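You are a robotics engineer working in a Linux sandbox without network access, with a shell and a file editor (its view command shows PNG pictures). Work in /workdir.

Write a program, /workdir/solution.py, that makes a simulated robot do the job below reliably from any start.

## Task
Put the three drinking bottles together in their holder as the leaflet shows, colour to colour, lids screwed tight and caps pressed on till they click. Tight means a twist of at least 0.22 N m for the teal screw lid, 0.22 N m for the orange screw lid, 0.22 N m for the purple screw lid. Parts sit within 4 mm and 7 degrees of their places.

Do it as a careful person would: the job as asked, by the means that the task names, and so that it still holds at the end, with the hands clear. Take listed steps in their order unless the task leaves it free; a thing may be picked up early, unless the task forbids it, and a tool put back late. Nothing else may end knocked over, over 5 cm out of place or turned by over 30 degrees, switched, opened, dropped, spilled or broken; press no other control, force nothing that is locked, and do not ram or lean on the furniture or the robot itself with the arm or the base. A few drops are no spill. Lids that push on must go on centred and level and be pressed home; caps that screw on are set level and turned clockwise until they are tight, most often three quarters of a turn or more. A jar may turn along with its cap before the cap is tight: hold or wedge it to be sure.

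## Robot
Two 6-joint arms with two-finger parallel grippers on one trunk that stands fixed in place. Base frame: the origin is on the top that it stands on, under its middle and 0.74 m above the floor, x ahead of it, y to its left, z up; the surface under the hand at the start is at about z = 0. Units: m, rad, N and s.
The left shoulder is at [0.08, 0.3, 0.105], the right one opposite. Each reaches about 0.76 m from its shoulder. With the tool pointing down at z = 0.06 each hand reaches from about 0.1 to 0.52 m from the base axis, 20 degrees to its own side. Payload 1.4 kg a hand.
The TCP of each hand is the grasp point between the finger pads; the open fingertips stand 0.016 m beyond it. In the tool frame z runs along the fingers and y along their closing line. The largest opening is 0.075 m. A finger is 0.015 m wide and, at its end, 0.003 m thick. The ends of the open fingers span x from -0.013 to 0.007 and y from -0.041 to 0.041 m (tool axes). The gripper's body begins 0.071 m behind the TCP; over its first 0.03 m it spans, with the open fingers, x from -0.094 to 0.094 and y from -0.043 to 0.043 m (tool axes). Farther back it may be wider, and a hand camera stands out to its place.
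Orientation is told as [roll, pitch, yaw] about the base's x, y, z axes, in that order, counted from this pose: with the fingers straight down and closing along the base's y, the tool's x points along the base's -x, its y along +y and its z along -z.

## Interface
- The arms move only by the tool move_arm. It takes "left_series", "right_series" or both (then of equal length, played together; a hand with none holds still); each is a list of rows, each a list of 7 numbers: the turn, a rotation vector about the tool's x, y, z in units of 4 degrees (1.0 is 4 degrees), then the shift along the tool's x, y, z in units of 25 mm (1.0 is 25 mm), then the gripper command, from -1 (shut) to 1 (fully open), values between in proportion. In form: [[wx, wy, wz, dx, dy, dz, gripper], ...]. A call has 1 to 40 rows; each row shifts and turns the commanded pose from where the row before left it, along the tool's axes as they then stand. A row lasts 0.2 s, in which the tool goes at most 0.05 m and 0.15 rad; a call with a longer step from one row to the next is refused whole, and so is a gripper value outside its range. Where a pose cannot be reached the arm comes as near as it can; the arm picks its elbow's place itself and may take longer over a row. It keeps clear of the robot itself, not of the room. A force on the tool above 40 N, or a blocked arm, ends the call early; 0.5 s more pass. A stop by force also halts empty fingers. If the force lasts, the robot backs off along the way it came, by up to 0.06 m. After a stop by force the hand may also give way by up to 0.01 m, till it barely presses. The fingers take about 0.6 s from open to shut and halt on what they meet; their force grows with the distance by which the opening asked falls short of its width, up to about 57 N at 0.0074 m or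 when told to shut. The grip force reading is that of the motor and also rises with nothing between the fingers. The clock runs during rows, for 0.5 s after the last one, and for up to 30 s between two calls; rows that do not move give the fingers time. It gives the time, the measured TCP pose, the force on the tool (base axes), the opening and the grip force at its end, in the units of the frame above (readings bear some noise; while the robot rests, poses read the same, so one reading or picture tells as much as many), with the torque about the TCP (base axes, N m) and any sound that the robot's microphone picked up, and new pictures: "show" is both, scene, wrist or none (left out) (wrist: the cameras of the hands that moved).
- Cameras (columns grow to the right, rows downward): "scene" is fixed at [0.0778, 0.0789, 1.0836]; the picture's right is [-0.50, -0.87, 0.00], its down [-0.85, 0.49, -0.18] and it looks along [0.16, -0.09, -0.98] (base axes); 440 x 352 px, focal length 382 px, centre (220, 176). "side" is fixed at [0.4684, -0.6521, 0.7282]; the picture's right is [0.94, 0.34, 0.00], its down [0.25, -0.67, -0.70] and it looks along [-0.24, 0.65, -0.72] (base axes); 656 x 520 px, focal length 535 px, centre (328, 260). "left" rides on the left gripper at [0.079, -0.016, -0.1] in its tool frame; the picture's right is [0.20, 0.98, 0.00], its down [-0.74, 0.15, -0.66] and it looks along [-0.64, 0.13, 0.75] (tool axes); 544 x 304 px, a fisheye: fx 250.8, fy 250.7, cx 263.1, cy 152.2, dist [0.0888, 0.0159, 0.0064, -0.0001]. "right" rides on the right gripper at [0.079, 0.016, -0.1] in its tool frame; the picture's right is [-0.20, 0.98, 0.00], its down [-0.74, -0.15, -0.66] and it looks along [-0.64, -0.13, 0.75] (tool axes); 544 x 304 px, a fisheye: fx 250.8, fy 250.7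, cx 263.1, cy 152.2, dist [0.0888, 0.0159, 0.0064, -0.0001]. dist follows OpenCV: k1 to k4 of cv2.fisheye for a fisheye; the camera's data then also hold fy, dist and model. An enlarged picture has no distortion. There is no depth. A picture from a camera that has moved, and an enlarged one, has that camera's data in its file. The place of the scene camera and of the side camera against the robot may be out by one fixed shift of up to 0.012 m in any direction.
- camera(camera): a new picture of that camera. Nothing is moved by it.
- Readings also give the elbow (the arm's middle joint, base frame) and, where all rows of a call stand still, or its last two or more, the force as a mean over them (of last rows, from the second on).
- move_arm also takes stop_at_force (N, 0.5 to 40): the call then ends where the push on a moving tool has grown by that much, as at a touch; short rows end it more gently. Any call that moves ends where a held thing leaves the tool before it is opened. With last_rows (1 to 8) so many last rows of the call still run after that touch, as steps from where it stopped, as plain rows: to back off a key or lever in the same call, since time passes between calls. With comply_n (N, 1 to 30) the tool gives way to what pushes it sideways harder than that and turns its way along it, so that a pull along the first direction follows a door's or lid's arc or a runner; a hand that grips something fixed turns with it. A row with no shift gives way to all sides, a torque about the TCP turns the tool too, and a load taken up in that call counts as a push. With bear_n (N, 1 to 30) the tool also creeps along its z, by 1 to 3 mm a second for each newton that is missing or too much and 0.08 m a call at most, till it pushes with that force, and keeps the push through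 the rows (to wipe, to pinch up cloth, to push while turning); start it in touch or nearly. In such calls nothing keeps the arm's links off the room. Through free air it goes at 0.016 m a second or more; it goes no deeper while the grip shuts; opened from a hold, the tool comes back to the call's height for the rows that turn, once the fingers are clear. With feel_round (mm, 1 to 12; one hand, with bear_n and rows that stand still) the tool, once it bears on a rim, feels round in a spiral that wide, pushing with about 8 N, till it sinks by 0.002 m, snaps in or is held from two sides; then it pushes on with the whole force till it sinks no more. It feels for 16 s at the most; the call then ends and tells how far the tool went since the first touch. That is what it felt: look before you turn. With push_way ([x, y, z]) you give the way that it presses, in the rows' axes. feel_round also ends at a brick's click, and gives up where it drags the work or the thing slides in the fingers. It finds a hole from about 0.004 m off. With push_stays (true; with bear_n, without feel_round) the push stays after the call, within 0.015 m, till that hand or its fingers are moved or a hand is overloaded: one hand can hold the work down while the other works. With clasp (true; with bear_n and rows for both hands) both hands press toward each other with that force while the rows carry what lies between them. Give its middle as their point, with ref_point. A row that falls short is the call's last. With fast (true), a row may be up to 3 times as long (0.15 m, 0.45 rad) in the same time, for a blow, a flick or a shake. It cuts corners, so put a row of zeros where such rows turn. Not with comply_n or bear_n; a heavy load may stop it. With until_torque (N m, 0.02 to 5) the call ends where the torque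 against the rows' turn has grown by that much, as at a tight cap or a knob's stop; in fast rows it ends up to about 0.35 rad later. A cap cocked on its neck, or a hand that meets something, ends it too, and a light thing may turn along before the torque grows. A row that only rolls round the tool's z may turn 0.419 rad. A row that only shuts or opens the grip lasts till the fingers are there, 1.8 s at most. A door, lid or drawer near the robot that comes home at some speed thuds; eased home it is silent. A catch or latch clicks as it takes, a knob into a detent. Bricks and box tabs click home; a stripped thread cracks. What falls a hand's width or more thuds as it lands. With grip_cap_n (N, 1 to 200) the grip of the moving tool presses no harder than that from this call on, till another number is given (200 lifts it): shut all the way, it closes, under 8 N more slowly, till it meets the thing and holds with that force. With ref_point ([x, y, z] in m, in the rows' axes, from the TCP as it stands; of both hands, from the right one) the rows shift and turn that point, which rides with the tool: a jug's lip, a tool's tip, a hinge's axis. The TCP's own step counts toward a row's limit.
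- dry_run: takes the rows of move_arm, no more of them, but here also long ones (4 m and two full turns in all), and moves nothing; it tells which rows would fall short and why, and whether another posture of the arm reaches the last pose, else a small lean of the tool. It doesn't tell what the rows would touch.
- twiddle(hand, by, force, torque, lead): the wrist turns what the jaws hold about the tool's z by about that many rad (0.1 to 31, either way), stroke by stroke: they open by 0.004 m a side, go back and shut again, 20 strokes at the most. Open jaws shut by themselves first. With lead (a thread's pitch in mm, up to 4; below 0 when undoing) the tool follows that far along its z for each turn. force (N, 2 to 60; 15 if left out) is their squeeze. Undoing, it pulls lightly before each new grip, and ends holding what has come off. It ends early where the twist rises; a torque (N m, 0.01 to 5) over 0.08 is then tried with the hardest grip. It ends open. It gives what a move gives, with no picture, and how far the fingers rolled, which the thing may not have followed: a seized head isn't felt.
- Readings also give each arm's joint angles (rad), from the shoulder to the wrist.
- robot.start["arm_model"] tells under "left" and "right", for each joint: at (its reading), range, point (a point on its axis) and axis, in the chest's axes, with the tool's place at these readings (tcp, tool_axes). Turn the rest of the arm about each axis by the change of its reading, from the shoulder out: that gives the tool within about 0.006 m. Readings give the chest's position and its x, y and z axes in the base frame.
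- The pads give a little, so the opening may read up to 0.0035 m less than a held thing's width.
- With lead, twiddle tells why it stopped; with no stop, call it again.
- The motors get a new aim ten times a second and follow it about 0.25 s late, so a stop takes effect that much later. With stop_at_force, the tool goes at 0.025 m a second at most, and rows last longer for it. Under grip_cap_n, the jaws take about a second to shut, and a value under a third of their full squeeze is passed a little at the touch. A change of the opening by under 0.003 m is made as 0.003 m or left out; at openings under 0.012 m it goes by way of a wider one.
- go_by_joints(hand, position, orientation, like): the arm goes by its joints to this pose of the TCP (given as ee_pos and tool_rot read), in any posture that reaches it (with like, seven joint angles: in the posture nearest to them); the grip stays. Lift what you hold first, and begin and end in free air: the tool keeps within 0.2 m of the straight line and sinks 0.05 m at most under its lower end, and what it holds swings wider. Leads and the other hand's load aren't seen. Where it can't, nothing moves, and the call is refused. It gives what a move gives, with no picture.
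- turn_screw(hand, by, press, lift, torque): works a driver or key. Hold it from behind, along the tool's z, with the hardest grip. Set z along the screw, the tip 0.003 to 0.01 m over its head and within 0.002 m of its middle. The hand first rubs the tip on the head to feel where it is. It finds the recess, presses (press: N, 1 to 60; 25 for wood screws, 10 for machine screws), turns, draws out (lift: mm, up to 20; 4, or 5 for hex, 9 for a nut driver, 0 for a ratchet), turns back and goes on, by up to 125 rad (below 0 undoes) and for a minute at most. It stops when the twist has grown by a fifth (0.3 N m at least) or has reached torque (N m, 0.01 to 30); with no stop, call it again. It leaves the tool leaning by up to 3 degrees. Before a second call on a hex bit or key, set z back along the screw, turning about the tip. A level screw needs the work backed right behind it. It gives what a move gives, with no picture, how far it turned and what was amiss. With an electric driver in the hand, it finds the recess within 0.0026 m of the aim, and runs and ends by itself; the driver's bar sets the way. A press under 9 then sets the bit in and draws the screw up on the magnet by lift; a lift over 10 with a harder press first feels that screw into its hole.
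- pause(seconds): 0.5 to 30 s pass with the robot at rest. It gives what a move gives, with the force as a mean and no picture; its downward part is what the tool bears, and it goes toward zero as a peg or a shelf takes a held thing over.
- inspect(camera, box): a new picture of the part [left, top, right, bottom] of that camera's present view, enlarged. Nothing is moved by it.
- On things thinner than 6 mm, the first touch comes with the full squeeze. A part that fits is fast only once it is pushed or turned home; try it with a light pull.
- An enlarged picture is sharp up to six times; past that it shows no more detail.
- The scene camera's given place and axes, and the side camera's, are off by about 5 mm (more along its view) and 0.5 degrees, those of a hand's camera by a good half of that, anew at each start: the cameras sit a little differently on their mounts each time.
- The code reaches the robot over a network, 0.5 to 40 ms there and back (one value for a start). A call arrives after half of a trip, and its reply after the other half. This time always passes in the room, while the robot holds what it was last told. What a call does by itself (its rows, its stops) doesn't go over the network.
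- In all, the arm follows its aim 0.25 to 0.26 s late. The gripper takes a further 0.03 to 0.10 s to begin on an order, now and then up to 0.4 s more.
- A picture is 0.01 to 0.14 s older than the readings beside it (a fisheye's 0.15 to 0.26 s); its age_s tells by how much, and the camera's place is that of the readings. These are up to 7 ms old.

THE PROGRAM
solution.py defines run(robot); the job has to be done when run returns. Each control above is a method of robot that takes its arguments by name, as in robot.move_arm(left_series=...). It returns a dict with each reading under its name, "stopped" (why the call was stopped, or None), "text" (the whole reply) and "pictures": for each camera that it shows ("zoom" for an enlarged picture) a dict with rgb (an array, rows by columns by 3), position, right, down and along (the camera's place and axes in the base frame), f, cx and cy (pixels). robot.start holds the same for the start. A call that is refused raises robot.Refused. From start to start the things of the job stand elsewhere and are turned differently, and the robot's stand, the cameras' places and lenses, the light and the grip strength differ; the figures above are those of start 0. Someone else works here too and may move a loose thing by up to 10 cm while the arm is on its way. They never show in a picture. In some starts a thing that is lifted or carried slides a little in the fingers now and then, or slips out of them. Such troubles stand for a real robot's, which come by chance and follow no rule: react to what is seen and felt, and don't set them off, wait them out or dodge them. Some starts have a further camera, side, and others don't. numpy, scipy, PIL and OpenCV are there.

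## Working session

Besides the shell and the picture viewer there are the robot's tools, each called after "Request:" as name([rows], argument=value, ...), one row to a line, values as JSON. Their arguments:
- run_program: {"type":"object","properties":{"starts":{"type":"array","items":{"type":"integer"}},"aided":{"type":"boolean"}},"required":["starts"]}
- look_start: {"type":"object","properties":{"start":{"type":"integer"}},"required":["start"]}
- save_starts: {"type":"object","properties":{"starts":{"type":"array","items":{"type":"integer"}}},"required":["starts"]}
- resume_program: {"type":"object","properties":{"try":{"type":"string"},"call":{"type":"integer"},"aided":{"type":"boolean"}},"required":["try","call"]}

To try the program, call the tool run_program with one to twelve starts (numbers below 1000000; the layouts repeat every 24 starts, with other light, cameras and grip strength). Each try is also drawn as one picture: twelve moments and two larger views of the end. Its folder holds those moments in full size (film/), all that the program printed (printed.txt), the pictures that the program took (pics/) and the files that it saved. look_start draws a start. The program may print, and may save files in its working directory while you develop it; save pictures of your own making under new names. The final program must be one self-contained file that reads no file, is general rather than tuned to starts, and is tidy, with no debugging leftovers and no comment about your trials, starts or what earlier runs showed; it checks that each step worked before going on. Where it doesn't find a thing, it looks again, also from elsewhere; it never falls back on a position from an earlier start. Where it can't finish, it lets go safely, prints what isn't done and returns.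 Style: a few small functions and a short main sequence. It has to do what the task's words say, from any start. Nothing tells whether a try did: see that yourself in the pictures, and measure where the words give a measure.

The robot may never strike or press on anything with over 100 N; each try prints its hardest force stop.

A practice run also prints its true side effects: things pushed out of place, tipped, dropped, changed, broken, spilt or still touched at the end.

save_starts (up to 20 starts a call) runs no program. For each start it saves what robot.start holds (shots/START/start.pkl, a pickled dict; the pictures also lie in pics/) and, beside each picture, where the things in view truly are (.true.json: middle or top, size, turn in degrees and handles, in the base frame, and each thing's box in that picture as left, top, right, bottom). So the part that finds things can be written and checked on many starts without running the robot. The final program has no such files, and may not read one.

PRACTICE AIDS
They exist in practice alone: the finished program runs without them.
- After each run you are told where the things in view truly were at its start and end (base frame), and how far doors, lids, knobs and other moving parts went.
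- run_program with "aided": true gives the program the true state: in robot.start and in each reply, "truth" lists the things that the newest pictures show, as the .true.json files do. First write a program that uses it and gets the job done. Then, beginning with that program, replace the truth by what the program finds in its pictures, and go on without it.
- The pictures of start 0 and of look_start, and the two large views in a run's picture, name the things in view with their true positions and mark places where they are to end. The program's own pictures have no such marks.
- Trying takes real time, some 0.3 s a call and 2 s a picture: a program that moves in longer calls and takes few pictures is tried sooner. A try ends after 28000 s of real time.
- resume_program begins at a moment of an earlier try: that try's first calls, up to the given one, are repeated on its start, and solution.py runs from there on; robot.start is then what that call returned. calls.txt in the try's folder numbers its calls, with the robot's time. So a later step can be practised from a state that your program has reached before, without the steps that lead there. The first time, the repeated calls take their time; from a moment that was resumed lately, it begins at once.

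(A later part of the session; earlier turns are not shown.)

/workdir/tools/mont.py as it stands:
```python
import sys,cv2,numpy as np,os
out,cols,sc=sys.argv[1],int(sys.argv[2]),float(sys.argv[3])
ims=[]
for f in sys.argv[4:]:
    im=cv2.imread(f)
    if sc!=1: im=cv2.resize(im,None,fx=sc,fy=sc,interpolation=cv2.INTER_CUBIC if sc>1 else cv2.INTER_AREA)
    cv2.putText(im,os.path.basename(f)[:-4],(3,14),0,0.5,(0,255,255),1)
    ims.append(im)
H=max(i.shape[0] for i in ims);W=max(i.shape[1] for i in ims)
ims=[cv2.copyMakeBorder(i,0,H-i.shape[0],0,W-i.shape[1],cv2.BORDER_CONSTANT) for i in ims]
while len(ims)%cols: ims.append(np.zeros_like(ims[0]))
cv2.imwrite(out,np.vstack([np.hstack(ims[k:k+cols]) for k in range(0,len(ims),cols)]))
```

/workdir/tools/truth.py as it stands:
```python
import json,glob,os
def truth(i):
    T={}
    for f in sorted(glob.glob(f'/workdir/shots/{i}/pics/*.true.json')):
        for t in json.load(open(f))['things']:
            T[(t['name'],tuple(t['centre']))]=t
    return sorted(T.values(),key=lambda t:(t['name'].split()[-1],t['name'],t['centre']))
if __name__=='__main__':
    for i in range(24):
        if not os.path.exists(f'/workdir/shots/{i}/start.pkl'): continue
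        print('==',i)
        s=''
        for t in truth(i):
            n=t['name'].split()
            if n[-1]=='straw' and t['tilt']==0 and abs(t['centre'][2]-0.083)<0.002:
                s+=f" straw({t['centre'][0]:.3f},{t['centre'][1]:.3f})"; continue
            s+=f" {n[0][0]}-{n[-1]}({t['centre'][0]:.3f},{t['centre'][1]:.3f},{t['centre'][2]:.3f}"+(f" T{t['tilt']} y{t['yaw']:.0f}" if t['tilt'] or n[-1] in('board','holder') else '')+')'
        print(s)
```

```bash
cd /workdir && cat dev/load.py && cat tools/tr.py && cat dev/t_why.py && for s in 1 4 7 13 15 19; do echo == $s; grep -n "TROUBLE\|set aside\| plan \|checkpoint" runs/024_start$s/notes.txt | cut -c1-170 | head -70; done
```

```text
"""offline loader: exec the src modules + harness in this namespace"""
import sys, glob, os, tempfile, time, pickle, json
sys.path[:0] = ['/workdir/dev', '/workdir/tools']
os.makedirs('/tmp/w', exist_ok=True); os.chdir('/tmp/w')
exec(''.join(open(f).read() for f in sorted(glob.glob('/workdir/src/p[1-9]*.py'))) + open('/workdir/dev/harness.py').read())
class _R:
    log = [0]; base = 0; start = None
    class Refused(Exception): pass
ROBOT = _R()
from truth import truth
from dbg import nearest, report
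def note(*a): print('   ', *a)

class Stop(BaseException): pass
class Replay:
    """returns the logged replies of a run, whatever is asked"""
    class Refused(Exception): pass
    def __init__(s, run):
        s.dir = f'/workdir/runs/{run}'; s.L = pickle.load(open(s.dir + '/log.pkl', 'rb'))
        s.start = s.L[0][2]; s.base = 0; s.until = 10 ** 9
        files = sorted((f for f in glob.glob(s.dir + '/pics/*.png') if not os.path.basename(f).startswith('000')), key=lambda f: int(os.path.basename(f).split('_')[0]))
        calls = [i for i, l in enumerate(s.L) if l[0] in ('inspect', 'camera')]
        assert len(files) == len(calls), (len(files), len(calls))
        s.files = dict(zip(calls, files))
    def picture(s, i):
        p = json.load(open(s.files[i][:-3] + 'json')); p['rgb'] = cv2.imread(s.files[i])[..., ::-1].copy()
        return p
    def __getattr__(s, n):
        if n.startswith('__') or n == 'troubles': raise AttributeError(n)
        def f(**k):
            i = len(s.log)
            if i > s.until: raise Stop
            name, _, r, _ = s.L[i]
            if name != n: print('diverged at', i, name, n); raise Stop
            if i in s.files: r = dict(r, pictures={'zoom' if n == 'inspect' else k['camera']: s.picture(i)})
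            s.log.append((n, k, r, 0)); return r
        return f
VIEWS = {}
_vi = View.__init__
def _vinit(self, world, picture, camera, offset):
    _vi(self, world, picture, camera, offset)
    if picture is not ROBOT.start['pictures'].get('scene') and all(picture is not p for p in ROBOT.start['pictures'].values()):
        VIEWS['last'] = self
        if len(ROBOT.log) - 1 == VIEWS.get('stop'): raise Stop
View.__init__ = _vinit
def replay(run, until, view=False, ck=None):
    """the world as it stood after call `until` (with view: just as that call's picture came in)"""
    global ROBOT
    ROBOT = Replay(run)
    cks = {int(f.split('_')[-1][:-4]): f for f in glob.glob(ROBOT.dir + '/ck_*_*.pkl')}
    n = max(k for k in cks if k < until) if ck is None else ck
    w, = restore(cks[n]); ROBOT.base = 0; ROBOT.log = ROBOT.L[:n + 1]; ROBOT.until = until
    VIEWS['stop'] = until if view else None
    kind = os.path.basename(cks[n]).split('_')[1]
    try:
        while True: attempt(w, advance, kind, [p for p in w.places[kind] if p.is_open()])
    except Stop: pass
    VIEWS['stop'] = None
    return w
def sig(t, other=None):
    H = t.jacobian_against(other); return np.sqrt(np.diag(H @ t.belief.P @ H.T)) / spread(1, 1)
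def show(view, name='m', sc=1):
    cv2.imwrite(f'/workdir/view/{name}.png', overlay(view, sc))
"""tr.py run word [from to]: true places of matching things whenever they change"""
import sys,pickle,numpy as np
L=pickle.load(open(f'/workdir/runs/{sys.argv[1]}/log.pkl','rb'))
a,b=(int(sys.argv[3]),int(sys.argv[4])) if len(sys.argv)>3 else (0,10**9)
seen=[]
for i,(n,k,r,dt) in enumerate(L):
    if a<=i<=b:
        for t in r.get('truth',[]):
            if sys.argv[2] in t['name']:
                c=np.r_[t['centre'],t['tilt']/2000]
                if not any(nm==t['name'] and np.abs(c-x).max()<.0025 for nm,x in seen[-40:]):
                    seen.append((t['name'],c)); print(i,t['name'],t['centre'],'tilt',t['tilt'],'yaw',t['yaw'])
from t_plan import *
def why(w,p,arm,heights):
    height, tilt, back = grid(heights, np.arange(-150, 151, 10) * DEG, (0, 6 * MM)).T
    grips = slide(Z, height) @ spin(Y, np.pi - tilt) @ slide(Z, -back)
    hand = arm.links[-1][1]
    free = (p.shape.distance(carry(grips, hand[:, :3])) - hand[:, 3]).min(1) > 8 * MM
    grips,height,tilt,back=grips[free],height[free],tilt[free],back[free]
    tool=(p.pose()@SPINS)[:,None]@grips
    q = arm.joints_for(np.array([tool, tool @ slide(Z, -STAND_OFF), slide(Z, LIFT / 2) @ tool, slide(Z, LIFT) @ tool]))
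    room=slack(q).min(0)
    low=tool[..., 2, 3] - np.abs(tool[..., 2, 1]) * opening_for(p) / 2
    able=(room>0.0)&(low>0.002)
    print('  ',arm.name,'reach',(slack(q[0])>0).sum(),'reach all',(room>0).sum(),'not low',able.sum())
    if not able.any(): return
    Q=q[:,able]; centres,radii=arm.balls(Q,opening_for(p))
    G={'floor':(centres[...,5:,2]-radii[5:]).min(-1).min(0),'self':self_clearance(w,arm,Q,centres,radii).min(0)}
    pts=centres.reshape(-1,3)
    G['wall']=((w.walls-pts[:,:2]).min(1).reshape(centres.shape[:-1])-radii).min(-1).min(0)
    for t in w.obstacles():
        if t is not p:
            g=(t.shape.distance(carry(inv(t.pose()),pts)).reshape(centres.shape[:-1])-radii).min(-1).min(0)
            if g.min()<0.01: G[short(t)+str(w.things.index(t) if t in w.things else '')]=g
    m=np.min(list(G.values()),0); idx=np.argwhere(able)
    for k in np.argsort(-m)[:4]:
        s,g=idx[k]
        print(f'      h{height[g]*1000:.0f} tilt{tilt[g]/DEG:.0f} back{back[g]*1000:.0f} z',tool[s,g,:3,2],f'room{room[s,g]:.2f}',{n:round(v[k]*1000) for n,v in G.items() if v[k]<0.012})
for i in map(int,sys.argv[1:]):
  for seed in (0,1):
    w=make(i,seed)
    for kind, parts in w.parts.items():
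        for p in parts:
            if not p.found or seed and p.pose()[2,2]>.5: continue
            n=sum(np.isfinite(table_costs(w,p,p.pose(),a,grips_on(a,p)[0])).sum() for a in w.arms)
            if n<3:
                print(i,seed,short(p),p.middle().round(3),'axis',p.pose()[:3,2],n)
                for a in w.arms:
                    if (p.middle()[1]*a.side>-0.1): why(w,p,a,{'bottle':(.02,.04,.06,.078,.107),'basket':(.03,.045,.069)}.get(kind,HOLDS[kind][0]))
== 1
3:[2] checkpoint bottle_2
8:[13] plan purple bottle 0.014749713655176428 left [ 0.4157  0.2778 -0.866   0.      0.      0.078 ] [0.0038 0.0112 0.9999 0.4975 0.5571 0.0032]
41:[44] checkpoint bottle_44
44:[54] plan orange bottle 0.06397203722519049 left [ 0.4904  0.0975 -0.866   0.      0.      0.078 ] [ 0.0041 -0.0007  1.      0.4322  0.371   0.0076]
78:[86] checkpoint bottle_86
81:[96] plan teal bottle 9.890594688559418 left [ 0.8494 -0.169   0.5    -0.0059  0.0012  0.0145] [ 0.9914 -0.1307  0.0006  0.5395  0.4042  0.0263]
94:[109] set aside [[-0.1412 -0.99    0.    ]
103:[117] checkpoint bottle_117
107:[128] plan teal bottle 1.9661169413791488 left [ 0.9216 -0.1833 -0.342  -0.0065  0.0013  0.0804] [-0.1578 -0.9873  0.0158  0.4964  0.2161  0.0258]
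147:[165] checkpoint basket_165
150:[175] plan basket 0.13534510736086908 left [ 0.4256  0.6369 -0.6428  0.      0.      0.069 ] [ 0.0007 -0.0086  1.      0.284   0.6063  0.0083]
183:[206] checkpoint basket_206
187:[217] plan basket 0.1355252805241878 right [ 0.2784  0.8201 -0.5     0.      0.      0.069 ] [0.0059 0.0017 1.     0.2788 0.3336 0.0161]
188:[218] TROUBLE no free way for the right arm
189:[220] checkpoint basket_220
191:[229] plan basket 0.31721650544267427 left [ 0.3354  0.0667 -0.9397  0.      0.      0.069 ] [0.0057 0.0015 1.     0.2787 0.3335 0.0168]
222:[258] checkpoint basket_258
225:[268] plan basket 0.4002307470521529 left [ 0.2066  0.6087 -0.766   0.      0.      0.069 ] [0.0045 0.0052 1.     0.1892 0.3911 0.0086]
258:[299] checkpoint lid_299
260:[308] plan purple lid 0.19123156053692109 left [ 0.2843 -0.5765 -0.766   0.      0.      0.021 ] [-0.0047  0.0083  1.      0.3771 -0.1356  0.0081]
303:[347] checkpoint lid_347
377:[427] checkpoint lid_427
380:[437] plan teal lid 0.2002981128472142 left [-0.5765  0.2843 -0.766   0.      0.      0.021 ] [ 0.003   0.0012  1.      0.3766 -0.2119  0.0081]
417:[471] checkpoint lid_471
489:[549] checkpoint lid_549
492:[559] plan orange lid 0.3744779161577779 right [-0.6087 -0.2066 -0.766   0.      0.      0.021 ] [-0.0127 -0.0078  0.9999  0.4084 -0.0509  0.0084]
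531:[594] checkpoint lid_594
603:[672] checkpoint straw_672
605:[681] plan straw 0.9761179715693935 right [0.8315 0.5556 0.     0.     0.     0.145 ] [ 0.0228 -0.0075  0.9997  0.4597 -0.0571  0.0079]
606:[682] TROUBLE no free way for the right arm
607:[684] checkpoint straw_684
609:[693] plan straw 1.029119602574934 right [0.8969 0.4423 0.     0.     0.     0.145 ] [ 0.0174 -0.006   0.9998  0.4605 -0.1337  0.0078]
650:[731] checkpoint straw_731
653:[742] plan straw 1.5106165581127333 left [ 0.6196 -0.7065 -0.342   0.      0.      0.145 ] [ 0.0183 -0.0082  0.9998  0.46   -0.2088  0.0077]
689:[776] checkpoint straw_776
693:[787] plan straw 1.8729909680218295 right [ 0.7813  0.5221 -0.342  -0.0055 -0.0037  0.1474] [ 0.0232 -0.0076  0.9997  0.4592 -0.0564  0.0076]
735:[826] checkpoint cap_826
737:[835] plan orange cap 0.5817590769103886 left [ 0.1607 -0.4735 -0.866   0.      0.      0.029 ] [ 0.0089  0.0018  1.      0.2408 -0.1383  0.0093]
778:[873] checkpoint cap_873
781:[883] plan purple cap 0.6132774097777084 left [ 0.2211 -0.4484 -0.866   0.      0.      0.029 ] [ 0.0141 -0.0005  0.9999  0.2548 -0.0558  0.0098]
820:[919] checkpoint cap_919
823:[929] plan teal cap 0.833811075093617 left [ 0.2784 -0.8201 -0.5     0.      0.      0.023 ] [ 0.0104 -0.25    0.9682  0.2885 -0.2616  0.0037]
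== 4
3:[2] checkpoint bottle_2
26:[29] plan orange bottle 0.011074958620088957 left [ 0.4989  0.0327 -0.866   0.      0.      0.078 ] [0.0013 0.0067 1.     0.4754 0.2908 0.0069]
64:[64] checkpoint bottle_64
67:[74] plan purple bottle 0.03346183265354974 left [ 0.2844  0.19   -0.9397  0.      0.      0.078 ] [-0.0009  0.0082  1.      0.3977  0.5019  0.0078]
104:[108] checkpoint bottle_108
107:[118] plan teal bottle 7.396247853008164 left [0.8494 0.169  0.5    0.     0.     0.078 ] [ 0.9991 -0.0429 -0.003   0.5233  0.466   0.0284]
117:[128] set aside [[0.4597 0.8881 0.    ]
126:[136] checkpoint bottle_136
129:[146] plan teal bottle 3.941191150728209 left [ 0.8494 -0.169  -0.5    -0.0059  0.0012  0.0635] [ 0.4423  0.8949 -0.0586  0.4407  0.0692  0.0305]
174:[187] checkpoint basket_187
177:[197] plan basket 0.2716635188688542 left [ 0.4238  0.4833 -0.766   0.      0.      0.069 ] [-0.0115  0.0127  0.9999  0.2488  0.397   0.0109]
209:[227] checkpoint basket_227
212:[237] plan basket 0.3699462496833491 left [ 0.0975  0.4904 -0.866   0.      0.      0.069 ] [0.002  0.0063 1.     0.1727 0.427  0.0034]
244:[267] checkpoint basket_267
247:[277] TROUBLE no basket is to be seen and reached
248:[279] checkpoint basket_279
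250:[288] TROUBLE no basket is to be seen and reached
251:[290] checkpoint basket_290
253:[299] TROUBLE no basket is to be seen and reached
254:[301] checkpoint basket_301
256:[310] TROUBLE no basket is to be seen and reached
257:[312] checkpoint basket_312
259:[321] TROUBLE no basket is to be seen and reached
260:[323] checkpoint basket_323
262:[332] TROUBLE no basket is to be seen and reached
263:[334] checkpoint basket_334
265:TROUBLE no basket is to be seen and reached
== 7
3:[2] checkpoint bottle_2
17:[21] plan teal bottle 0.020297853926399684 left [ 0.4484  0.2211 -0.866   0.      0.      0.078 ] [-0.0018  0.0112  0.9999  0.369   0.4437  0.009 ]
50:[52] checkpoint bottle_52
53:[62] plan purple bottle 0.011560694569360729 left [ 0.3297  0.3759 -0.866   0.      0.      0.078 ] [0.0031 0.0106 0.9999 0.3547 0.5933 0.0062]
98:[103] checkpoint bottle_103
101:[113] plan orange bottle 4.46134755144875 left [ 0.7767  0.383  -0.5    -0.0054 -0.0027  0.0815] [ 0.0524 -0.9984  0.0203  0.4649  0.3532  0.0258]
134:[144] checkpoint basket_144
136:[153] plan basket 0.12594135030211911 left [ 0.4256  0.6369 -0.6428  0.      0.      0.069 ] [0.0051 0.0038 1.     0.2619 0.6251 0.0008]
169:[184] checkpoint basket_184
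172:[194] plan basket 0.13122160235454317 left [ 0.3388  0.687  -0.6428  0.      0.      0.069 ] [0.0027 0.0003 1.     0.1906 0.5836 0.0098]
204:[224] checkpoint basket_224
207:[234] plan basket 4.85897390939528 left [ 0.9216  0.1833 -0.342  -0.0065 -0.0013  0.0714] [ 0.1045 -0.9942  0.0242  0.192   0.3269  0.0234]
240:[265] checkpoint lid_265
242:[274] plan purple lid 0.20335542125646427 right [ 0.5345  0.3571 -0.766   0.      0.      0.021 ] [-0.0088  0.0068  0.9999  0.3501 -0.0856  0.0081]
243:[275] TROUBLE no free way for the right arm
244:[277] checkpoint lid_277
246:[286] plan purple lid 0.2839907179352077 right [ 0.5759  0.5051 -0.6428  0.      0.      0.021 ] [-0.0118  0.0069  0.9999  0.3502 -0.0856  0.008 ]
247:[287] TROUBLE no free way for the right arm
248:[289] checkpoint lid_289
250:[298] plan orange lid 0.4983475808891391 left [-0.4484 -0.2211 -0.866   0.      0.      0.021 ] [-0.0172  0.0034  0.9998  0.3448  0.009   0.0084]
286:[331] checkpoint lid_331
358:[409] checkpoint lid_409
361:[419] plan purple lid 0.5000856622695746 left [ 0.6087  0.2066 -0.766   0.      0.      0.021 ] [-0.0133  0.0089  0.9999  0.3501 -0.0859  0.0079]
371:[429] set aside [[ 0.      0.      1.    ]
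380:[437] checkpoint lid_437
405:[469] plan purple lid 0.6033823357321009 right [-0.3571  0.5345 -0.766   0.      0.      0.028 ] [-0.0006  0.0122  0.9999  0.147  -0.1155  0.0015]
452:[511] checkpoint lid_511
453:[511] TROUBLE no free way for the right arm
454:[513] checkpoint lid_513
455:[513] TROUBLE no free way for the right arm
456:[515] checkpoint lid_515
457:[515] TROUBLE no free way for the right arm
458:[517] checkpoint lid_517
524:[589] checkpoint lid_589
528:[600] plan teal lid 2.889800463295997 right [ 0.0566  0.8642 -0.5    -0.0004 -0.006   0.0315] [ 0.225   0.0053  0.9744  0.4725 -0.1296  0.0052]
529:[601] TROUBLE no free way for the right arm
530:[603] checkpoint lid_603
532:[612] plan teal lid 2.8660503364962646 right [ 0.0566  0.8642 -0.5    -0.0004 -0.006   0.0315] [ 0.224   0.0062  0.9746  0.4725 -0.1297  0.0052]
533:TROUBLE no free way for the right arm
== 13
3:[2] checkpoint bottle_2
10:[15] plan teal bottle 0.017306329980102855 left [ 0.4735  0.1607 -0.866   0.      0.      0.078 ] [-0.007   0.0023  1.      0.4335  0.4099  0.0105]
88:[85] checkpoint bottle_85
91:[95] plan orange bottle 0.06644166893335116 left [ 0.3413 -0.0224 -0.9397  0.      0.      0.078 ] [-0.0022  0.0052  1.      0.4635  0.2919  0.0059]
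128:[129] checkpoint bottle_129
131:[139] plan purple bottle 5.563374014788063 left [ 0.8642 -0.0566  0.5     0.      0.      0.06  ] [ 0.99   -0.141   0.0069  0.5361  0.4155  0.0283]
142:[150] set aside [[ 0.2037 -0.979   0.    ]
151:[158] checkpoint bottle_158
154:[168] plan purple bottle 1.7353116273656006 right [ 0.6414  0.042  -0.766   0.      0.      0.078 ] [ 0.2026 -0.9787  0.0336  0.2099  0.2167  0.0275]
211:[220] checkpoint basket_220
213:[229] plan basket 0.12054385415801343 right [ 0.2462  0.7254 -0.6428  0.      0.      0.069 ] [-0.0044  0.0025  1.      0.2316  0.2669  0.0046]
248:[262] checkpoint basket_262
252:[273] plan basket 0.25221633706329827 left [ 0.3571  0.5345 -0.766   0.      0.      0.069 ] [0.0017 0.0064 1.     0.2343 0.4395 0.0134]
282:[301] checkpoint basket_301
285:[311] plan basket 0.2593215192677745 right [ 0.3021  0.8898 -0.342   0.      0.      0.069 ] [0.0061 0.0081 0.9999 0.2367 0.3583 0.0127]
340:[363] TROUBLE the basket does not sit at its place
341:[365] checkpoint basket_365
346:[376] plan basket 10.714472415911029 left [ 0.9325  0.3166 -0.1736 -0.0065 -0.0022  0.0702] [-0.9904 -0.1105  0.0832  0.1214  0.1309  0.0259]
387:[415] TROUBLE the basket does not sit at its place
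388:[417] checkpoint basket_417
392:[427] plan basket 10.460378612309546 left [-0.4256  0.6369  0.6428  0.003  -0.0045  0.0355] [-0.0059 -0.0054 -1.      0.2287  0.177   0.0805]
402:[437] set aside [[ 0.5265 -0.8473  0.0698]
411:[445] checkpoint basket_445
414:[455] plan basket 1.5984115513153336 right [-0.7404  0.6493 -0.1736  0.0052 -0.0045  0.0702] [ 0.5738 -0.8165  0.0642  0.1941  0.0528  0.0239]
461:[499] TROUBLE the basket does not sit at its place
462:[501] checkpoint basket_501
466:[511] plan basket 9.59150105005768 left [ 0.9325 -0.3166 -0.1736 -0.0065  0.0022  0.0412] [-0.9867  0.1626 -0.0093  0.2461  0.227   0.0278]
476:[521] set aside [[0.8823 0.4654 0.0698]
485:[529] checkpoint basket_529
488:[539] plan basket 0.7012361254786773 left [ 0.8898 -0.3021 -0.342   0.      0.      0.069 ] [0.8429 0.535  0.0576 0.0973 0.1208 0.0242]
498:[549] set aside [[ 0.      0.      1.    ]
507:[557] checkpoint basket_557
510:[568] plan basket 1.5010646798354108 right [ 0.383   0.7767 -0.5     0.      0.      0.069 ] [ 0.0086  0.0096  0.9999  0.3401 -0.3693  0.0068]
552:[608] TROUBLE the basket does not sit at its place
553:[610] checkpoint basket_610
558:[621] TROUBLE no basket is to be seen and reached
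559:[623] checkpoint basket_623
561:[632] TROUBLE no basket is to be seen and reached
562:[634] checkpoint basket_634
564:TROUBLE no basket is to be seen and reached
== 15
3:[2] checkpoint bottle_2
12:[17] plan orange bottle 0.017253272951475284 left [ 0.4484 -0.2211 -0.866   0.      0.      0.078 ] [-0.0025 -0.0012  1.      0.398   0.1143  0.0081]
19:[24] TROUBLE the orange bottle or a thing beside it does not show where it was
22:[28] checkpoint bottle_28
27:[40] plan purple bottle 0.034017626343076944 left [ 0.6414  0.042  -0.766   0.      0.      0.078 ] [0.0015 0.0077 1.     0.4601 0.3098 0.0082]
57:[68] checkpoint bottle_68
60:[78] plan teal bottle 0.12353661043938532 left [ 0.3239 -0.1099 -0.9397  0.      0.      0.078 ] [0.0137 0.0066 0.9999 0.4821 0.116  0.0064]
101:[116] checkpoint bottle_116
105:[127] plan orange bottle 0.5886262161778463 right [ 0.2844  0.19   -0.9397  0.      0.      0.078 ] [ 0.016  -0.3148  0.949   0.4016  0.0996  0.0079]
141:[161] checkpoint basket_161
145:[172] plan basket 0.2344886905400831 left [ 0.4735  0.1607 -0.866   0.      0.      0.069 ] [ 0.0132 -0.0102  0.9999  0.2933  0.3713  0.0064]
177:[202] checkpoint basket_202
181:[213] plan basket 0.27453102382506794 right [-0.169   0.8494 -0.5     0.      0.      0.069 ] [0.0116 0.0075 0.9999 0.1625 0.1842 0.0079]
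215:[245] checkpoint basket_245
219:[256] plan basket 5.9292560761059505 left [ 0.8642 -0.0566  0.5    -0.006   0.0004  0.0655] [0.9984 0.004  0.0557 0.5479 0.2184 0.0178]
230:[267] set aside [[-0.1043 -0.9921  0.0698]
239:[275] checkpoint basket_275
242:[286] plan basket 1.4607905945795407 right [ 0.9659 -0.1921 -0.1736 -0.0068  0.0013  0.0702] [-0.0952 -0.9924  0.0783  0.2277 -0.1895  0.0236]
255:[299] TROUBLE the right arm was stopped on its way: stopped in row 17 (right hand): the held thing left the tool; the commanded pose is now the measured one
257:[302] checkpoint basket_302
263:[314] plan basket 0.7233371511992795 left [ 0.9827 -0.0644 -0.1736  0.      0.      0.069 ] [ 0.8207 -0.5713 -0.0094  0.0871  0.0462  0.0298]
274:[325] set aside [[ 0.9914 -0.1111  0.0698]
283:[333] checkpoint basket_333
287:[344] plan basket 1.4287870705450967 left [ 0.9979 -0.0654  0.     -0.007   0.0005  0.069 ] [ 0.9926 -0.104   0.0625  0.3438  0.4472  0.0218]
319:[374] TROUBLE no free way for the left arm
320:[376] TROUBLE no free way for the left arm
322:[379] checkpoint lid_379
324:[388] plan teal lid 0.13430888299129903 right [ 0.4484 -0.2211 -0.866   0.      0.      0.021 ] [ 0.0031  0.006   1.      0.3896 -0.4459  0.0085]
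360:[421] checkpoint lid_421
441:[508] checkpoint lid_508
445:[519] plan orange lid 0.3319899299184529 right [-0.4904  0.0975 -0.866   0.      0.      0.021 ] [-0.0027  0.0094  1.      0.3785 -0.2936  0.0085]
500:[569] checkpoint lid_569
576:[651] checkpoint lid_651
579:[661] plan purple lid 0.208171676629964 right [ 0.7254 -0.2462 -0.6428  0.      0.      0.021 ] [-0.0008  0.0083  1.      0.36   -0.3775  0.0084]
615:[694] checkpoint lid_694
692:[777] checkpoint straw_777
695:[787] plan straw 1.009584517053873 left [ 0.1951 -0.9808  0.      0.      0.      0.145 ] [ 0.0277 -0.004   0.9996  0.4633 -0.287   0.0063]
730:[821] checkpoint straw_821
733:[831] plan straw 2.183521707212629 right [ 0.8201 -0.2784 -0.5    -0.0094  0.0032  0.1507] [ 0.0237 -0.0086  0.9997  0.474  -0.4377  0.0074]
774:[869] checkpoint straw_869
777:[879] plan straw 2.1861261515927737 right [ 0.8494 -0.169  -0.5    -0.0098  0.0019  0.1507] [ 0.0258 -0.0071  0.9996  0.4683 -0.3617  0.0073]
813:[913] checkpoint cap_913
815:[922] plan purple cap 0.53306107420304 right [ 0.0667  0.3354 -0.9397  0.      0.      0.029 ] [-0.3814 -0.0324  0.9238  0.2399 -0.3919  0.0088]
853:[957] checkpoint cap_957
856:[967] plan orange cap 0.5955381101784905 right [ 0.1513 -0.3067 -0.9397  0.      0.      0.029 ] [-0.1285  0.1615  0.9785  0.2946 -0.3095  0.0085]
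902:[1009] checkpoint cap_1009
905:[1019] plan teal cap 8.163537736416137 right [ 0.6414 -0.042  -0.766  -0.0045  0.0003  0.0284] [ 0.0001  0.1502  0.9887  0.1477 -0.3226  0.0028]
916:[1030] TROUBLE the right hand does not get to its aim
919:[1034] checkpoint cap_1034
923:[1045] plan teal cap 9.297689986831621 right [-0.     0.    -1.     0.    -0.     0.036] [ 0.213   0.0946  0.9725  0.1402 -0.3199  0.0064]
934:[1056] TROUBLE the right hand does not get to its aim
939:[1062] checkpoint cap_1062
943:[1073] plan teal cap 12.867013203762857 right [ 0.1644 -0.0558 -0.9848 -0.0012  0.0004  0.0299] [ 0.014  -0.0006  0.9999  0.1467 -0.317   0.0045]
954:[1084] set aside [[ 0.      0.      1.    ]
963:[1092] checkpoint cap_1092
966:[1102] plan teal cap 2.116359674761547 right [-0.3759  0.3297 -0.866   0.0026 -0.0023  0.0291] [ 0.0105  0.0028  0.9999  0.2605 -0.3708  0.0108]
== 19
3:[2] checkpoint bottle_2
22:[25] plan teal bottle 0.009820030980376005 left [ 0.4735  0.1607 -0.866   0.      0.      0.078 ] [ 0.0001 -0.0014  1.      0.3794  0.3999  0.0082]
57:[58] checkpoint bottle_58
61:[69] plan orange bottle 0.05232990610193637 left [ 0.3413  0.0224 -0.9397  0.      0.      0.078 ] [-0.0007 -0.0033  1.      0.3367  0.3023  0.0117]
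94:[100] checkpoint bottle_100
97:[110] plan purple bottle 6.196542022660441 left [ 0.8642 -0.0566  0.5     0.      0.      0.078 ] [-0.065   0.9978 -0.0106  0.4068  0.5485  0.0293]
109:[122] set aside [[-0.1412 -0.99    0.    ]
118:[130] checkpoint bottle_130
121:[140] plan purple bottle 2.3989839400458033 right [ 0.6304 -0.1254 -0.766  -0.0044  0.0009  0.0834] [-0.1472 -0.9877 -0.0534  0.1928  0.0522  0.0314]
161:[178] checkpoint basket_178
163:[187] plan basket 0.1591708949767887 left [ 0.3571  0.5345 -0.766   0.      0.      0.069 ] [ 0.0144 -0.0001  0.9999  0.2357  0.5621  0.0034]
196:[218] checkpoint basket_218
200:[229] plan basket 0.8131053401950539 left [ 0.3354  0.0667 -0.9397  0.      0.      0.069 ] [ 0.0031 -0.0014  1.      0.1241  0.4217  0.0046]
234:[261] checkpoint basket_261
237:[271] plan basket 5.955534343863146 left [ 0.9377 -0.0615  0.342  -0.0066  0.0004  0.0666] [0.987  0.1462 0.067  0.4834 0.3834 0.0189]
248:[282] set aside [[0.2728 0.9595 0.0698]
257:[290] checkpoint basket_290
261:[301] plan basket 1.4465977950733038 left [ 0.9979 -0.0654  0.      0.      0.      0.069 ] [0.3776 0.9259 0.0118 0.4016 0.3148 0.0291]
297:[335] checkpoint lid_335
299:[344] plan purple lid 0.06878681302608192 left [ 0.3571 -0.5345 -0.766   0.      0.      0.021 ] [ 0.0049  0.0189  0.9998  0.3232 -0.1829  0.0078]
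336:[378] checkpoint lid_378
409:[457] checkpoint lid_457
413:[468] plan orange lid 0.25027178920365234 left [ 0.4484 -0.2211 -0.866   0.      0.      0.021 ] [ 0.0062  0.0151  0.9999  0.3224 -0.1062  0.0087]
417:[472] TROUBLE the orange lid or a thing beside it does not show where it was
418:[474] checkpoint lid_474
422:[485] plan teal lid 0.42135499084521594 right [ 0.5345 -0.3571 -0.766   0.      0.      0.028 ] [ 0.0007 -0.2302  0.9732  0.277  -0.3054  0.0059]
470:[528] checkpoint lid_528
542:[606] checkpoint lid_606
545:[616] plan orange lid 1.0623333241012742 left [ 0.4238 -0.4833 -0.766   0.      0.      0.021 ] [ 0.0027  0.027   0.9996  0.3565 -0.162   0.0045]
588:[655] checkpoint lid_655
663:[736] checkpoint straw_736
665:[745] plan straw 0.8822526711207521 right [ 0.9325  0.3166 -0.1736  0.      0.      0.145 ] [ 0.0101 -0.0062  0.9999  0.4091 -0.1804  0.0087]
708:[785] checkpoint straw_785
712:[796] plan straw 0.9020372111260067 right [ 0.8832  0.4356 -0.1736  0.      0.      0.145 ] [ 0.0103 -0.0112  0.9999  0.4089 -0.1039  0.0083]
750:[831] checkpoint straw_831
753:[841] plan straw 1.4549561112048357 right [ 0.9827  0.0644 -0.1736  0.      0.      0.145 ] [ 0.009  -0.008   0.9999  0.4099 -0.2563  0.0085]
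798:[883] checkpoint cap_883
801:[893] plan teal cap 0.5419258200243344 left [-0.0975 -0.4904 -0.866   0.      0.      0.029 ] [ 0.0094  0.0083  0.9999  0.2162 -0.1857  0.009 ]
838:[927] checkpoint cap_927
841:[937] plan purple cap 0.6033658459887119 left [ 0.2211 -0.4484 -0.866   0.      0.      0.029 ] [ 0.0124  0.0036  0.9999  0.244  -0.1211  0.0094]
884:[977] checkpoint cap_977
888:[988] plan orange cap 9.847030432512518 right [-0.4904  0.0975 -0.866   0.      0.      0.029 ] [ 0.0131  0.0053  0.9999  0.0016 -0.1784  0.0035]
```

```bash
cd /workdir && python tools/tr.py 024_start13 "teal drinking"; python tools/tr.py 024_start13 "holder"; sed -n 8,92p runs/024_start13/notes.txt | cut -c1-230
```

```text
0 teal drinking bottle [0.419, 0.403, 0.065] tilt 0 yaw -89.0
24 teal drinking bottle [0.42, 0.4, 0.065] tilt 0 yaw -89.0
25 teal drinking bottle [0.419, 0.4, 0.116] tilt 1 yaw -89.0
26 teal drinking bottle [0.349, 0.205, 0.121] tilt 1 yaw -123.0
29 teal drinking bottle [0.351, 0.198, 0.094] tilt 3 yaw -123.0
37 teal drinking bottle [0.351, 0.195, 0.095] tilt 4 yaw -123.0
38 teal drinking bottle [0.35, 0.194, 0.092] tilt 4 yaw -123.0
40 teal drinking bottle [0.35, 0.194, 0.089] tilt 4 yaw -123.0
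47 teal drinking bottle [0.35, 0.197, 0.091] tilt 3 yaw -123.0
66 teal drinking bottle [0.346, 0.196, 0.092] tilt 2 yaw -123.0
67 teal drinking bottle [0.348, 0.195, 0.096] tilt 3 yaw -123.0
74 teal drinking bottle [0.348, 0.195, 0.086] tilt 3 yaw -123.0
80 teal drinking bottle [0.363, 0.189, 0.083] tilt 19 yaw -127.0
82 teal drinking bottle [0.365, 0.188, 0.079] tilt 21 yaw -127.0
126 teal drinking bottle [0.368, 0.191, 0.079] tilt 25 yaw -127.0
338 teal drinking bottle [0.372, 0.189, 0.077] tilt 31 yaw -126.0
347 teal drinking bottle [0.384, 0.191, 0.068] tilt 63 yaw -116.0
349 teal drinking bottle [0.383, 0.189, 0.065] tilt 70 yaw -110.0
400 teal drinking bottle [0.387, 0.187, 0.065] tilt 79 yaw -104.0
594 teal drinking bottle [0.383, 0.193, 0.066] tilt 70 yaw -110.0
26 wooden bottle holder [0.34, 0.108, 0.017] tilt 0 yaw -90.0
[14]   see scene H:54
[15]   see scene tB:66 oB:70
[15] plan teal bottle 0.017306329980102855 left [ 0.4735  0.1607 -0.866   0.      0.      0.078 ] [-0.007   0.0023  1.      0.4335  0.4099  0.0105]
[17]   move left 12 err [-2.   1.7  0. ] [ 0.  -0.4  0. ] F [0.8, 0.8, 1.0] T [-0.01, 0.01, -0.03] w 0.0721  
[18]   see hand tB:39 pB:46
[19]   see scene tB:none oB:61
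[20]   move left 2 err [-0.  -0.4  1. ] [ 0.1  0.3 -0.5] F [-0.6, 0.3, 0.3] T [0.02, 0.03, -0.03] w 0.0721  
[21]   see hand tB:37 pB:39
[22]   see scene tB:none oB:69
[23]   move left 2 err [ 0.1 -0.7  0.5] [-0.2 -0.2  0.3] F [1.1, 0.3, 0.4] T [0.03, -0.04, 0.01] w 0.0721  
[24] width 0.0558 55.4
[25]   move left 3 err [-0.  -1.3 -8.5] [-0.4  1.3  0. ] F [-0.2, -0.3, -2.3] T [-0.02, -0.05, 0.0] w 0.0558  
[26]   move left 13 err [-0.3  0.9  3. ] [ 0.3 -0.5  0.4] F [1.4, 0.7, -0.5] T [-0.04, -0.05, 0.03] w 0.0558  
[27]   see hand H:none tB:64 oB:59
[28]   see scene H:55 tB:none
[29]   move left 2 err [-0.6  0.9 -2.3] [ 0.6  0.5 -0.4] F [1.7, 0.4, -1.0] T [-0.02, 0.03, 0.0] w 0.0558  
[30]   move left 1 err [-0.5  0.3 -1.2] [0.1 0.2 0. ] F [1.7, -1.2, 0.1] T [-0.01, 0.01, -0.01] w 0.0558  
[31]   move left 1 err [-0.   0.6  0.8] [-0.  -0.   0.2] F [2.5, -0.3, -3.3] T [0.02, -0.09, 0.04] w 0.0558  
[32]   see hand H:44 tB:56 oB:62
[33]   see scene H:51 tB:none
[33] line up [ 2.0149 30.7187  0.0409]
[34]   move left 1 err [ 0.  -0.2 -2.3] [-0.1  0.2 -0.1] F [-0.2, 1.3, -2.3] T [-0.02, -0.01, -0.03] w 0.0558  
[35]   see hand H:none tB:55 oB:66
[36]   see scene H:50 tB:none
[36] line up [ 0.5886 30.6193  0.4511]
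[37]   move left 1 err [ 0.5 -0.8  2.5] [ 0.1 -0.4  0. ] F [0.8, -1.2, -0.1] T [-0.01, 0.03, -0.01] w 0.0558  
[38]   move left 1 err [-0.   0.   0.5] [-0.2 -0.1 -0.1] F [1.4, -1.1, -1.3] T [0.01, 0.0, 0.01] w 0.0558  
[39]   move left 1 err [-0.5 -0.5  0.4] [-0.1 -0.2 -0. ] F [0.1, -0.4, -0.7] T [-0.02, 0.04, 0.0] w 0.0558  
[40]   move left 1 err [ 0.2 -0.1  2.6] [-0.1 -0.1  0.1] F [-1.9, 1.1, -0.2] T [-0.02, -0.01, 0.03] w 0.0558  
[41]   move left 1 err [ 0.2 -0.2  2.9] [-0.1 -0.1  0. ] F [-1.3, 0.0, 2.6] T [0.05, 0.07, 0.05] w 0.0558  
[42]   move left 1 err [ 0.3 -0.6  2.7] [-0.3 -0.4 -0. ] F [-0.3, 0.0, 5.5] T [0.06, 0.13, -0.06] w 0.0558  
[43]   move left 1 err [ 0.8 -0.6  3. ] [-0.1 -0.6 -0. ] F [-2.3, 0.2, 6.3] T [0.04, 0.17, -0.03] w 0.0558  
[44]   see hand H:none tB:57 oB:65
[45]   see scene H:53 tB:none
[45] trial [ 1.4183 25.0908  0.3711] [('teal drinking bottle', [0.351, 0.194, 0.089], -123.0, 4), ('orange drinking bottle', [0.452, 0.291, 0.065], 18.0, 0), ('purple drinking bottle', [0.584, 0.405, 0.029], -98.0, 90), ('wooden b
[46]   move left 1 err [-1.1 -0.6 -8.4] [ 0.2  0.6 -0.1] F [-1.4, 0.0, -0.8] T [0.0, -0.02, 0.07] w 0.0558  
[47]   move left 1 err [-0.1  1.8 -5.1] [0.4 0.9 0.1] F [-0.1, -0.1, -2.4] T [0.02, -0.02, 0.04] w 0.0558  
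[48]   move left 1 err [-0.4  0.6 -0.5] [-0.   0.3 -0.1] F [0.4, 0.1, -2.6] T [0.0, 0.01, -0.02] w 0.0558  
[49]   move left 1 err [-0.1  0.4  0.4] [0.1 0.  0. ] F [0.8, 0.3, -0.1] T [0.0, 0.02, 0.0] w 0.0558  
[50]   see hand H:none tB:56 oB:63
[51]   see scene H:51 tB:none
[51] line up [ 1.619  30.9012  0.2282]
[52]   move left 1 err [-0.1  1.  -1.5] [0.1 0.1 0. ] F [0.3, -0.4, -2.8] T [0.0, -0.03, -0.01] w 0.0558  
[53]   move left 1 err [ 0.4 -0.1  0.6] [-0.1 -0.1  0. ] F [1.8, 0.0, -1.5] T [0.01, -0.01, -0.02] w 0.0558  
[54]   see hand H:none tB:57 oB:67
[55]   see scene H:51 tB:none
[55] line up [ 0.3876 33.101   0.2135]
[56]   move left 1 err [-0.   0.   1.2] [-0.2 -0.3  0.1] F [0.2, -0.3, 0.1] T [0.0, 0.0, -0.02] w 0.0558  
[57]   move left 1 err [ 0.  -0.8  2.2] [-0.1 -0.2 -0.1] F [0.9, 0.3, -0.4] T [0.01, 0.01, -0.06] w 0.0558  
[58]   move left 1 err [-0.1 -0.4 -1.3] [0.1 0.1 0.2] F [-1.2, 0.1, -1.1] T [-0.02, -0.03, -0.03] w 0.0558  
[59]   move left 1 err [ 1.2 -0.2  3. ] [-0.1 -0.2 -0. ] F [-0.1, -0.1, 0.7] T [0.02, 0.01, -0.02] w 0.0558  
[60]   move left 1 err [ 0.6 -0.6  3. ] [-0.2 -0.5  0. ] F [-0.7, -0.4, 2.5] T [0.1, 0.1, -0.02] w 0.0558  
[61]   move left 1 err [1.  0.2 2.9] [-0.2 -0.7  0.1] F [-1.0, -0.1, 4.3] T [0.13, 0.18, -0.01] w 0.0558  
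[62]   move left 1 err [1.2 0.2 2.9] [-0.3 -0.6 -0. ] F [-2.7, 0.5, 4.0] T [0.14, 0.19, 0.0] w 0.0558  
[63]   see hand H:40 tB:55 oB:66
[64]   see scene H:49 tB:none
[64] trial [ 5.0715 24.6988  0.7336] [('teal drinking bottle', [0.352, 0.195, 0.09], -123.0, 4), ('orange drinking bottle', [0.452, 0.291, 0.065], 18.0, 0), ('purple drinking bottle', [0.584, 0.405, 0.029], -98.0, 90), ('wooden bo
[65]   move left 1 err [-0.8  0.8 -8.3] [0.5 1.  0.2] F [-4.9, 0.2, -2.4] T [0.06, -0.01, 0.08] w 0.0558  
[66]   move left 1 err [-3.  -0.1 -4.9] [ 0.4  1.3 -0.3] F [0.2, 0.5, -2.1] T [0.01, -0.03, -0.01] w 0.0558  
[67]   move left 1 err [-0.8  0.1  0.3] [0.  0.1 0.1] F [-0.7, 0.3, -1.4] T [0.0, -0.02, 0.03] w 0.0558  
[68]   move left 1 err [-0.4 -0.3  1.2] [-0.1  0.  -0.1] F [-0.8, 0.0, -0.9] T [0.01, -0.01, 0.01] w 0.0558  
[69]   see hand H:67 tB:56 oB:67
[70]   see scene H:50 tB:none
[70] line up [ 0.0944 31.0789  0.0292]
[71]   move left 1 err [ 1.5 -0.2  1.6] [-0.1 -0.3  0.1] F [-0.3, 0.2, -0.1] T [-0.01, 0.04, 0.01] w 0.0558  
[72]   move left 1 err [-0.2 -0.2 -1.1] [ 0. -0. -0.] F [1.4, -0.6, 0.1] T [0.03, 0.04, 0.0] w 0.0558  
[73]   move left 1 err [-0.3 -0.1 -0.3] [ 0.  -0.   0.1] F [0.6, 0.0, 0.7] T [-0.06, -0.01, 0.0] w 0.0558  
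[74]   move left 1 err [0.4 0.3 1.6] [-0.  -0.2  0. ] F [0.2, -1.6, 0.2] T [0.08, 0.08, 0.06] w 0.0558  
[75]   move left 1 err [1.  0.3 2.7] [-0.2 -0.5 -0.1] F [-0.2, -0.6, 2.0] T [0.06, 0.09, 0.01] w 0.0558  
[76]   move left 1 err [ 0.5 -0.5  2.9] [-0.2 -0.5 -0.1] F [-0.3, -0.3, 5.1] T [0.1, 0.18, -0.01] w 0.0558  
[77]   move left 1 err [ 1.3 -0.7  3.1] [-0.2 -0.7  0.1] F [-1.1, 0.9, 4.0] T [0.11, 0.17, 0.01] w 0.0556  
[78]   see hand H:65 tB:57 oB:70
[79]   see scene H:48 tB:none
[79] trial [ 0.3097 20.913   0.6942] [('teal drinking bottle', [0.349, 0.194, 0.086], -123.0, 2), ('orange drinking bottle', [0.452, 0.291, 0.065], 18.0, 0), ('purple drinking bottle', [0.584, 0.405, 0.029], -98.0, 90), ('wooden b
[80]   move left 3 err [22.4 -7.6 25.7] [-2.1 -6.8  0.2] F [1.4, 0.3, 5.7] T [-0.09, 0.2, -0.12] w 0.0553 push 
[81]   move left 1 err [ 2.6 -0.8 -1.6] [ 0.  -0.3  0.1] F [1.1, -1.2, 2.0] T [0.05, 0.03, 0.08] w 0.0553 push 
[83]   move left 4 err [ 0.2  0.7 -8.1] [ 0.2  1.  -0.2] F [0.0, -0.1, -2.7] T [-0.05, -0.06, -0.02] w 0.0722  
[84]   see hand H:80 tB:36 oB:57 oL:71 S:59 S:49
[85]   see scene H:53 tB:none
[85] confirm teal bottle True [0.8402 1.6142 0.6311] [('teal drinking bottle', [0.365, 0.188, 0.079], -127.0, 21), ('orange drinking bottle', [0.452, 0.291, 0.065], 18.0, 0), ('purple drinking bottle', [0.584, 0.405, 0.029], -98.0
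[85] checkpoint bottle_85
[86]   move left 16 err [ 0.2 -1.4  2.4] [ 0.2 -0.4  0.2] F [-0.6, -0.3, 0.1] T [0.01, 0.01, -0.01] w 0.0722  
[95]   see scene H:73 tB!:22 oB:76 pB:82 K:99 K:96 K:87 tL:73 oL:71 pL:74 S:70 S:68 S:68 tC:84 oC:73 pC:85 U:70 U:69 U:67
[95] plan orange bottle 0.06644166893335116 left [ 0.3413 -0.0224 -0.9397  0.      0.      0.078 ] [-0.0022  0.0052  1.      0.4635  0.2919  0.0059]
[97]   move left 14 err [-3.5 -0.2 -0. ] [-0.   0.1  0. ] F [-2.9, 0.4, -0.7] T [0.03, -0.01, 0.03] w 0.0722  
```

View /workdir/runs/024_start13/film.png

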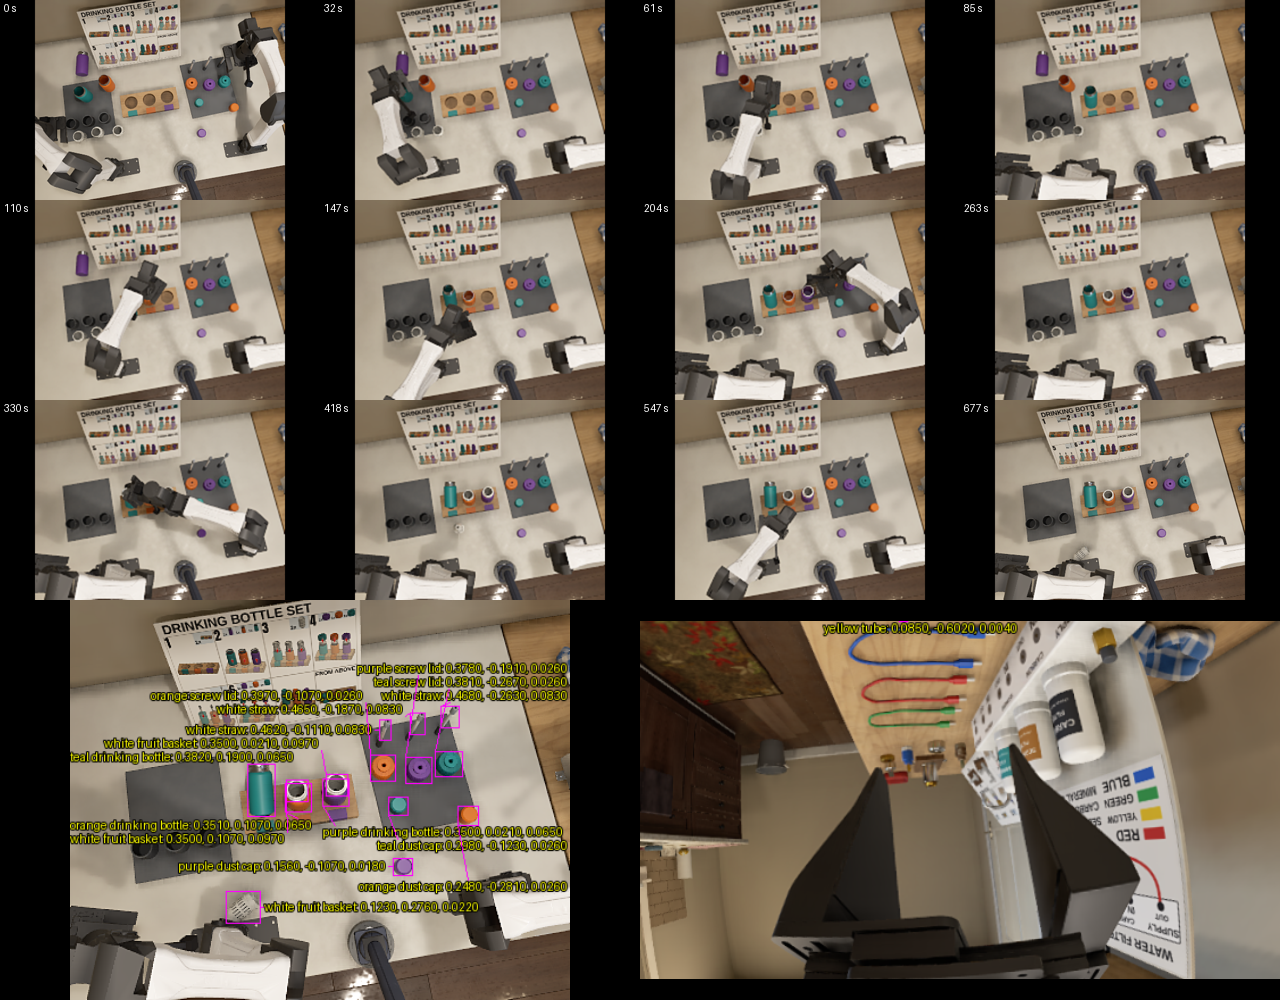

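```bash
cd /workdir && R=runs/024_start13/ov; python tools/mont.py view/m.png 4 0.8 $R/0018.jpg $R/0021.jpg $R/0027.jpg $R/0032.jpg $R/0044.jpg $R/0069.jpg $R/0078.jpg $R/0084.jpg $R/0019.jpg $R/0045.jpg $R/0079.jpg $R/0085.jpg; sed -n 1,8p runs/024_start13/notes.txt | cut -c1-250
```

```text
[1]   move left 21 err [-0.4 -0.   0.1] [-0.1  0.   0.1] F [0.3, -0.1, -1.5] T [-0.02, 0.03, -0.02] w 0.075  
[2]   move right 21 err [-1.5  0.9 -1.3] [0.1 0.  0.1] F [1.0, 0.4, -0.7] T [0.03, 0.03, -0.05] w 0.075  
[2] checkpoint bottle_2
[11]   see scene 
[11]   found U[0.311 0.408 0.028]z1.00 S[ 0.481 -0.184  0.08 ]z1.00 U[0.312 0.332 0.028]z1.00 K[0.248 0.365 0.046]z1.00 K[0.24  0.272 0.044]z1.00 S[ 0.477 -0.107  0.08 ]z1.00 oC[ 0.262 -0.279  0.022]z1.00 pB[0.6   0.413 0.03 ]z0.01 tL[ 0.397 -0.265  
[12]   see scene tL:64 S:65 S:59 S:64
[13]   see scene oL:74 pL:74 S:49 S!:30 tC:78
[14]   see scene H:54
```

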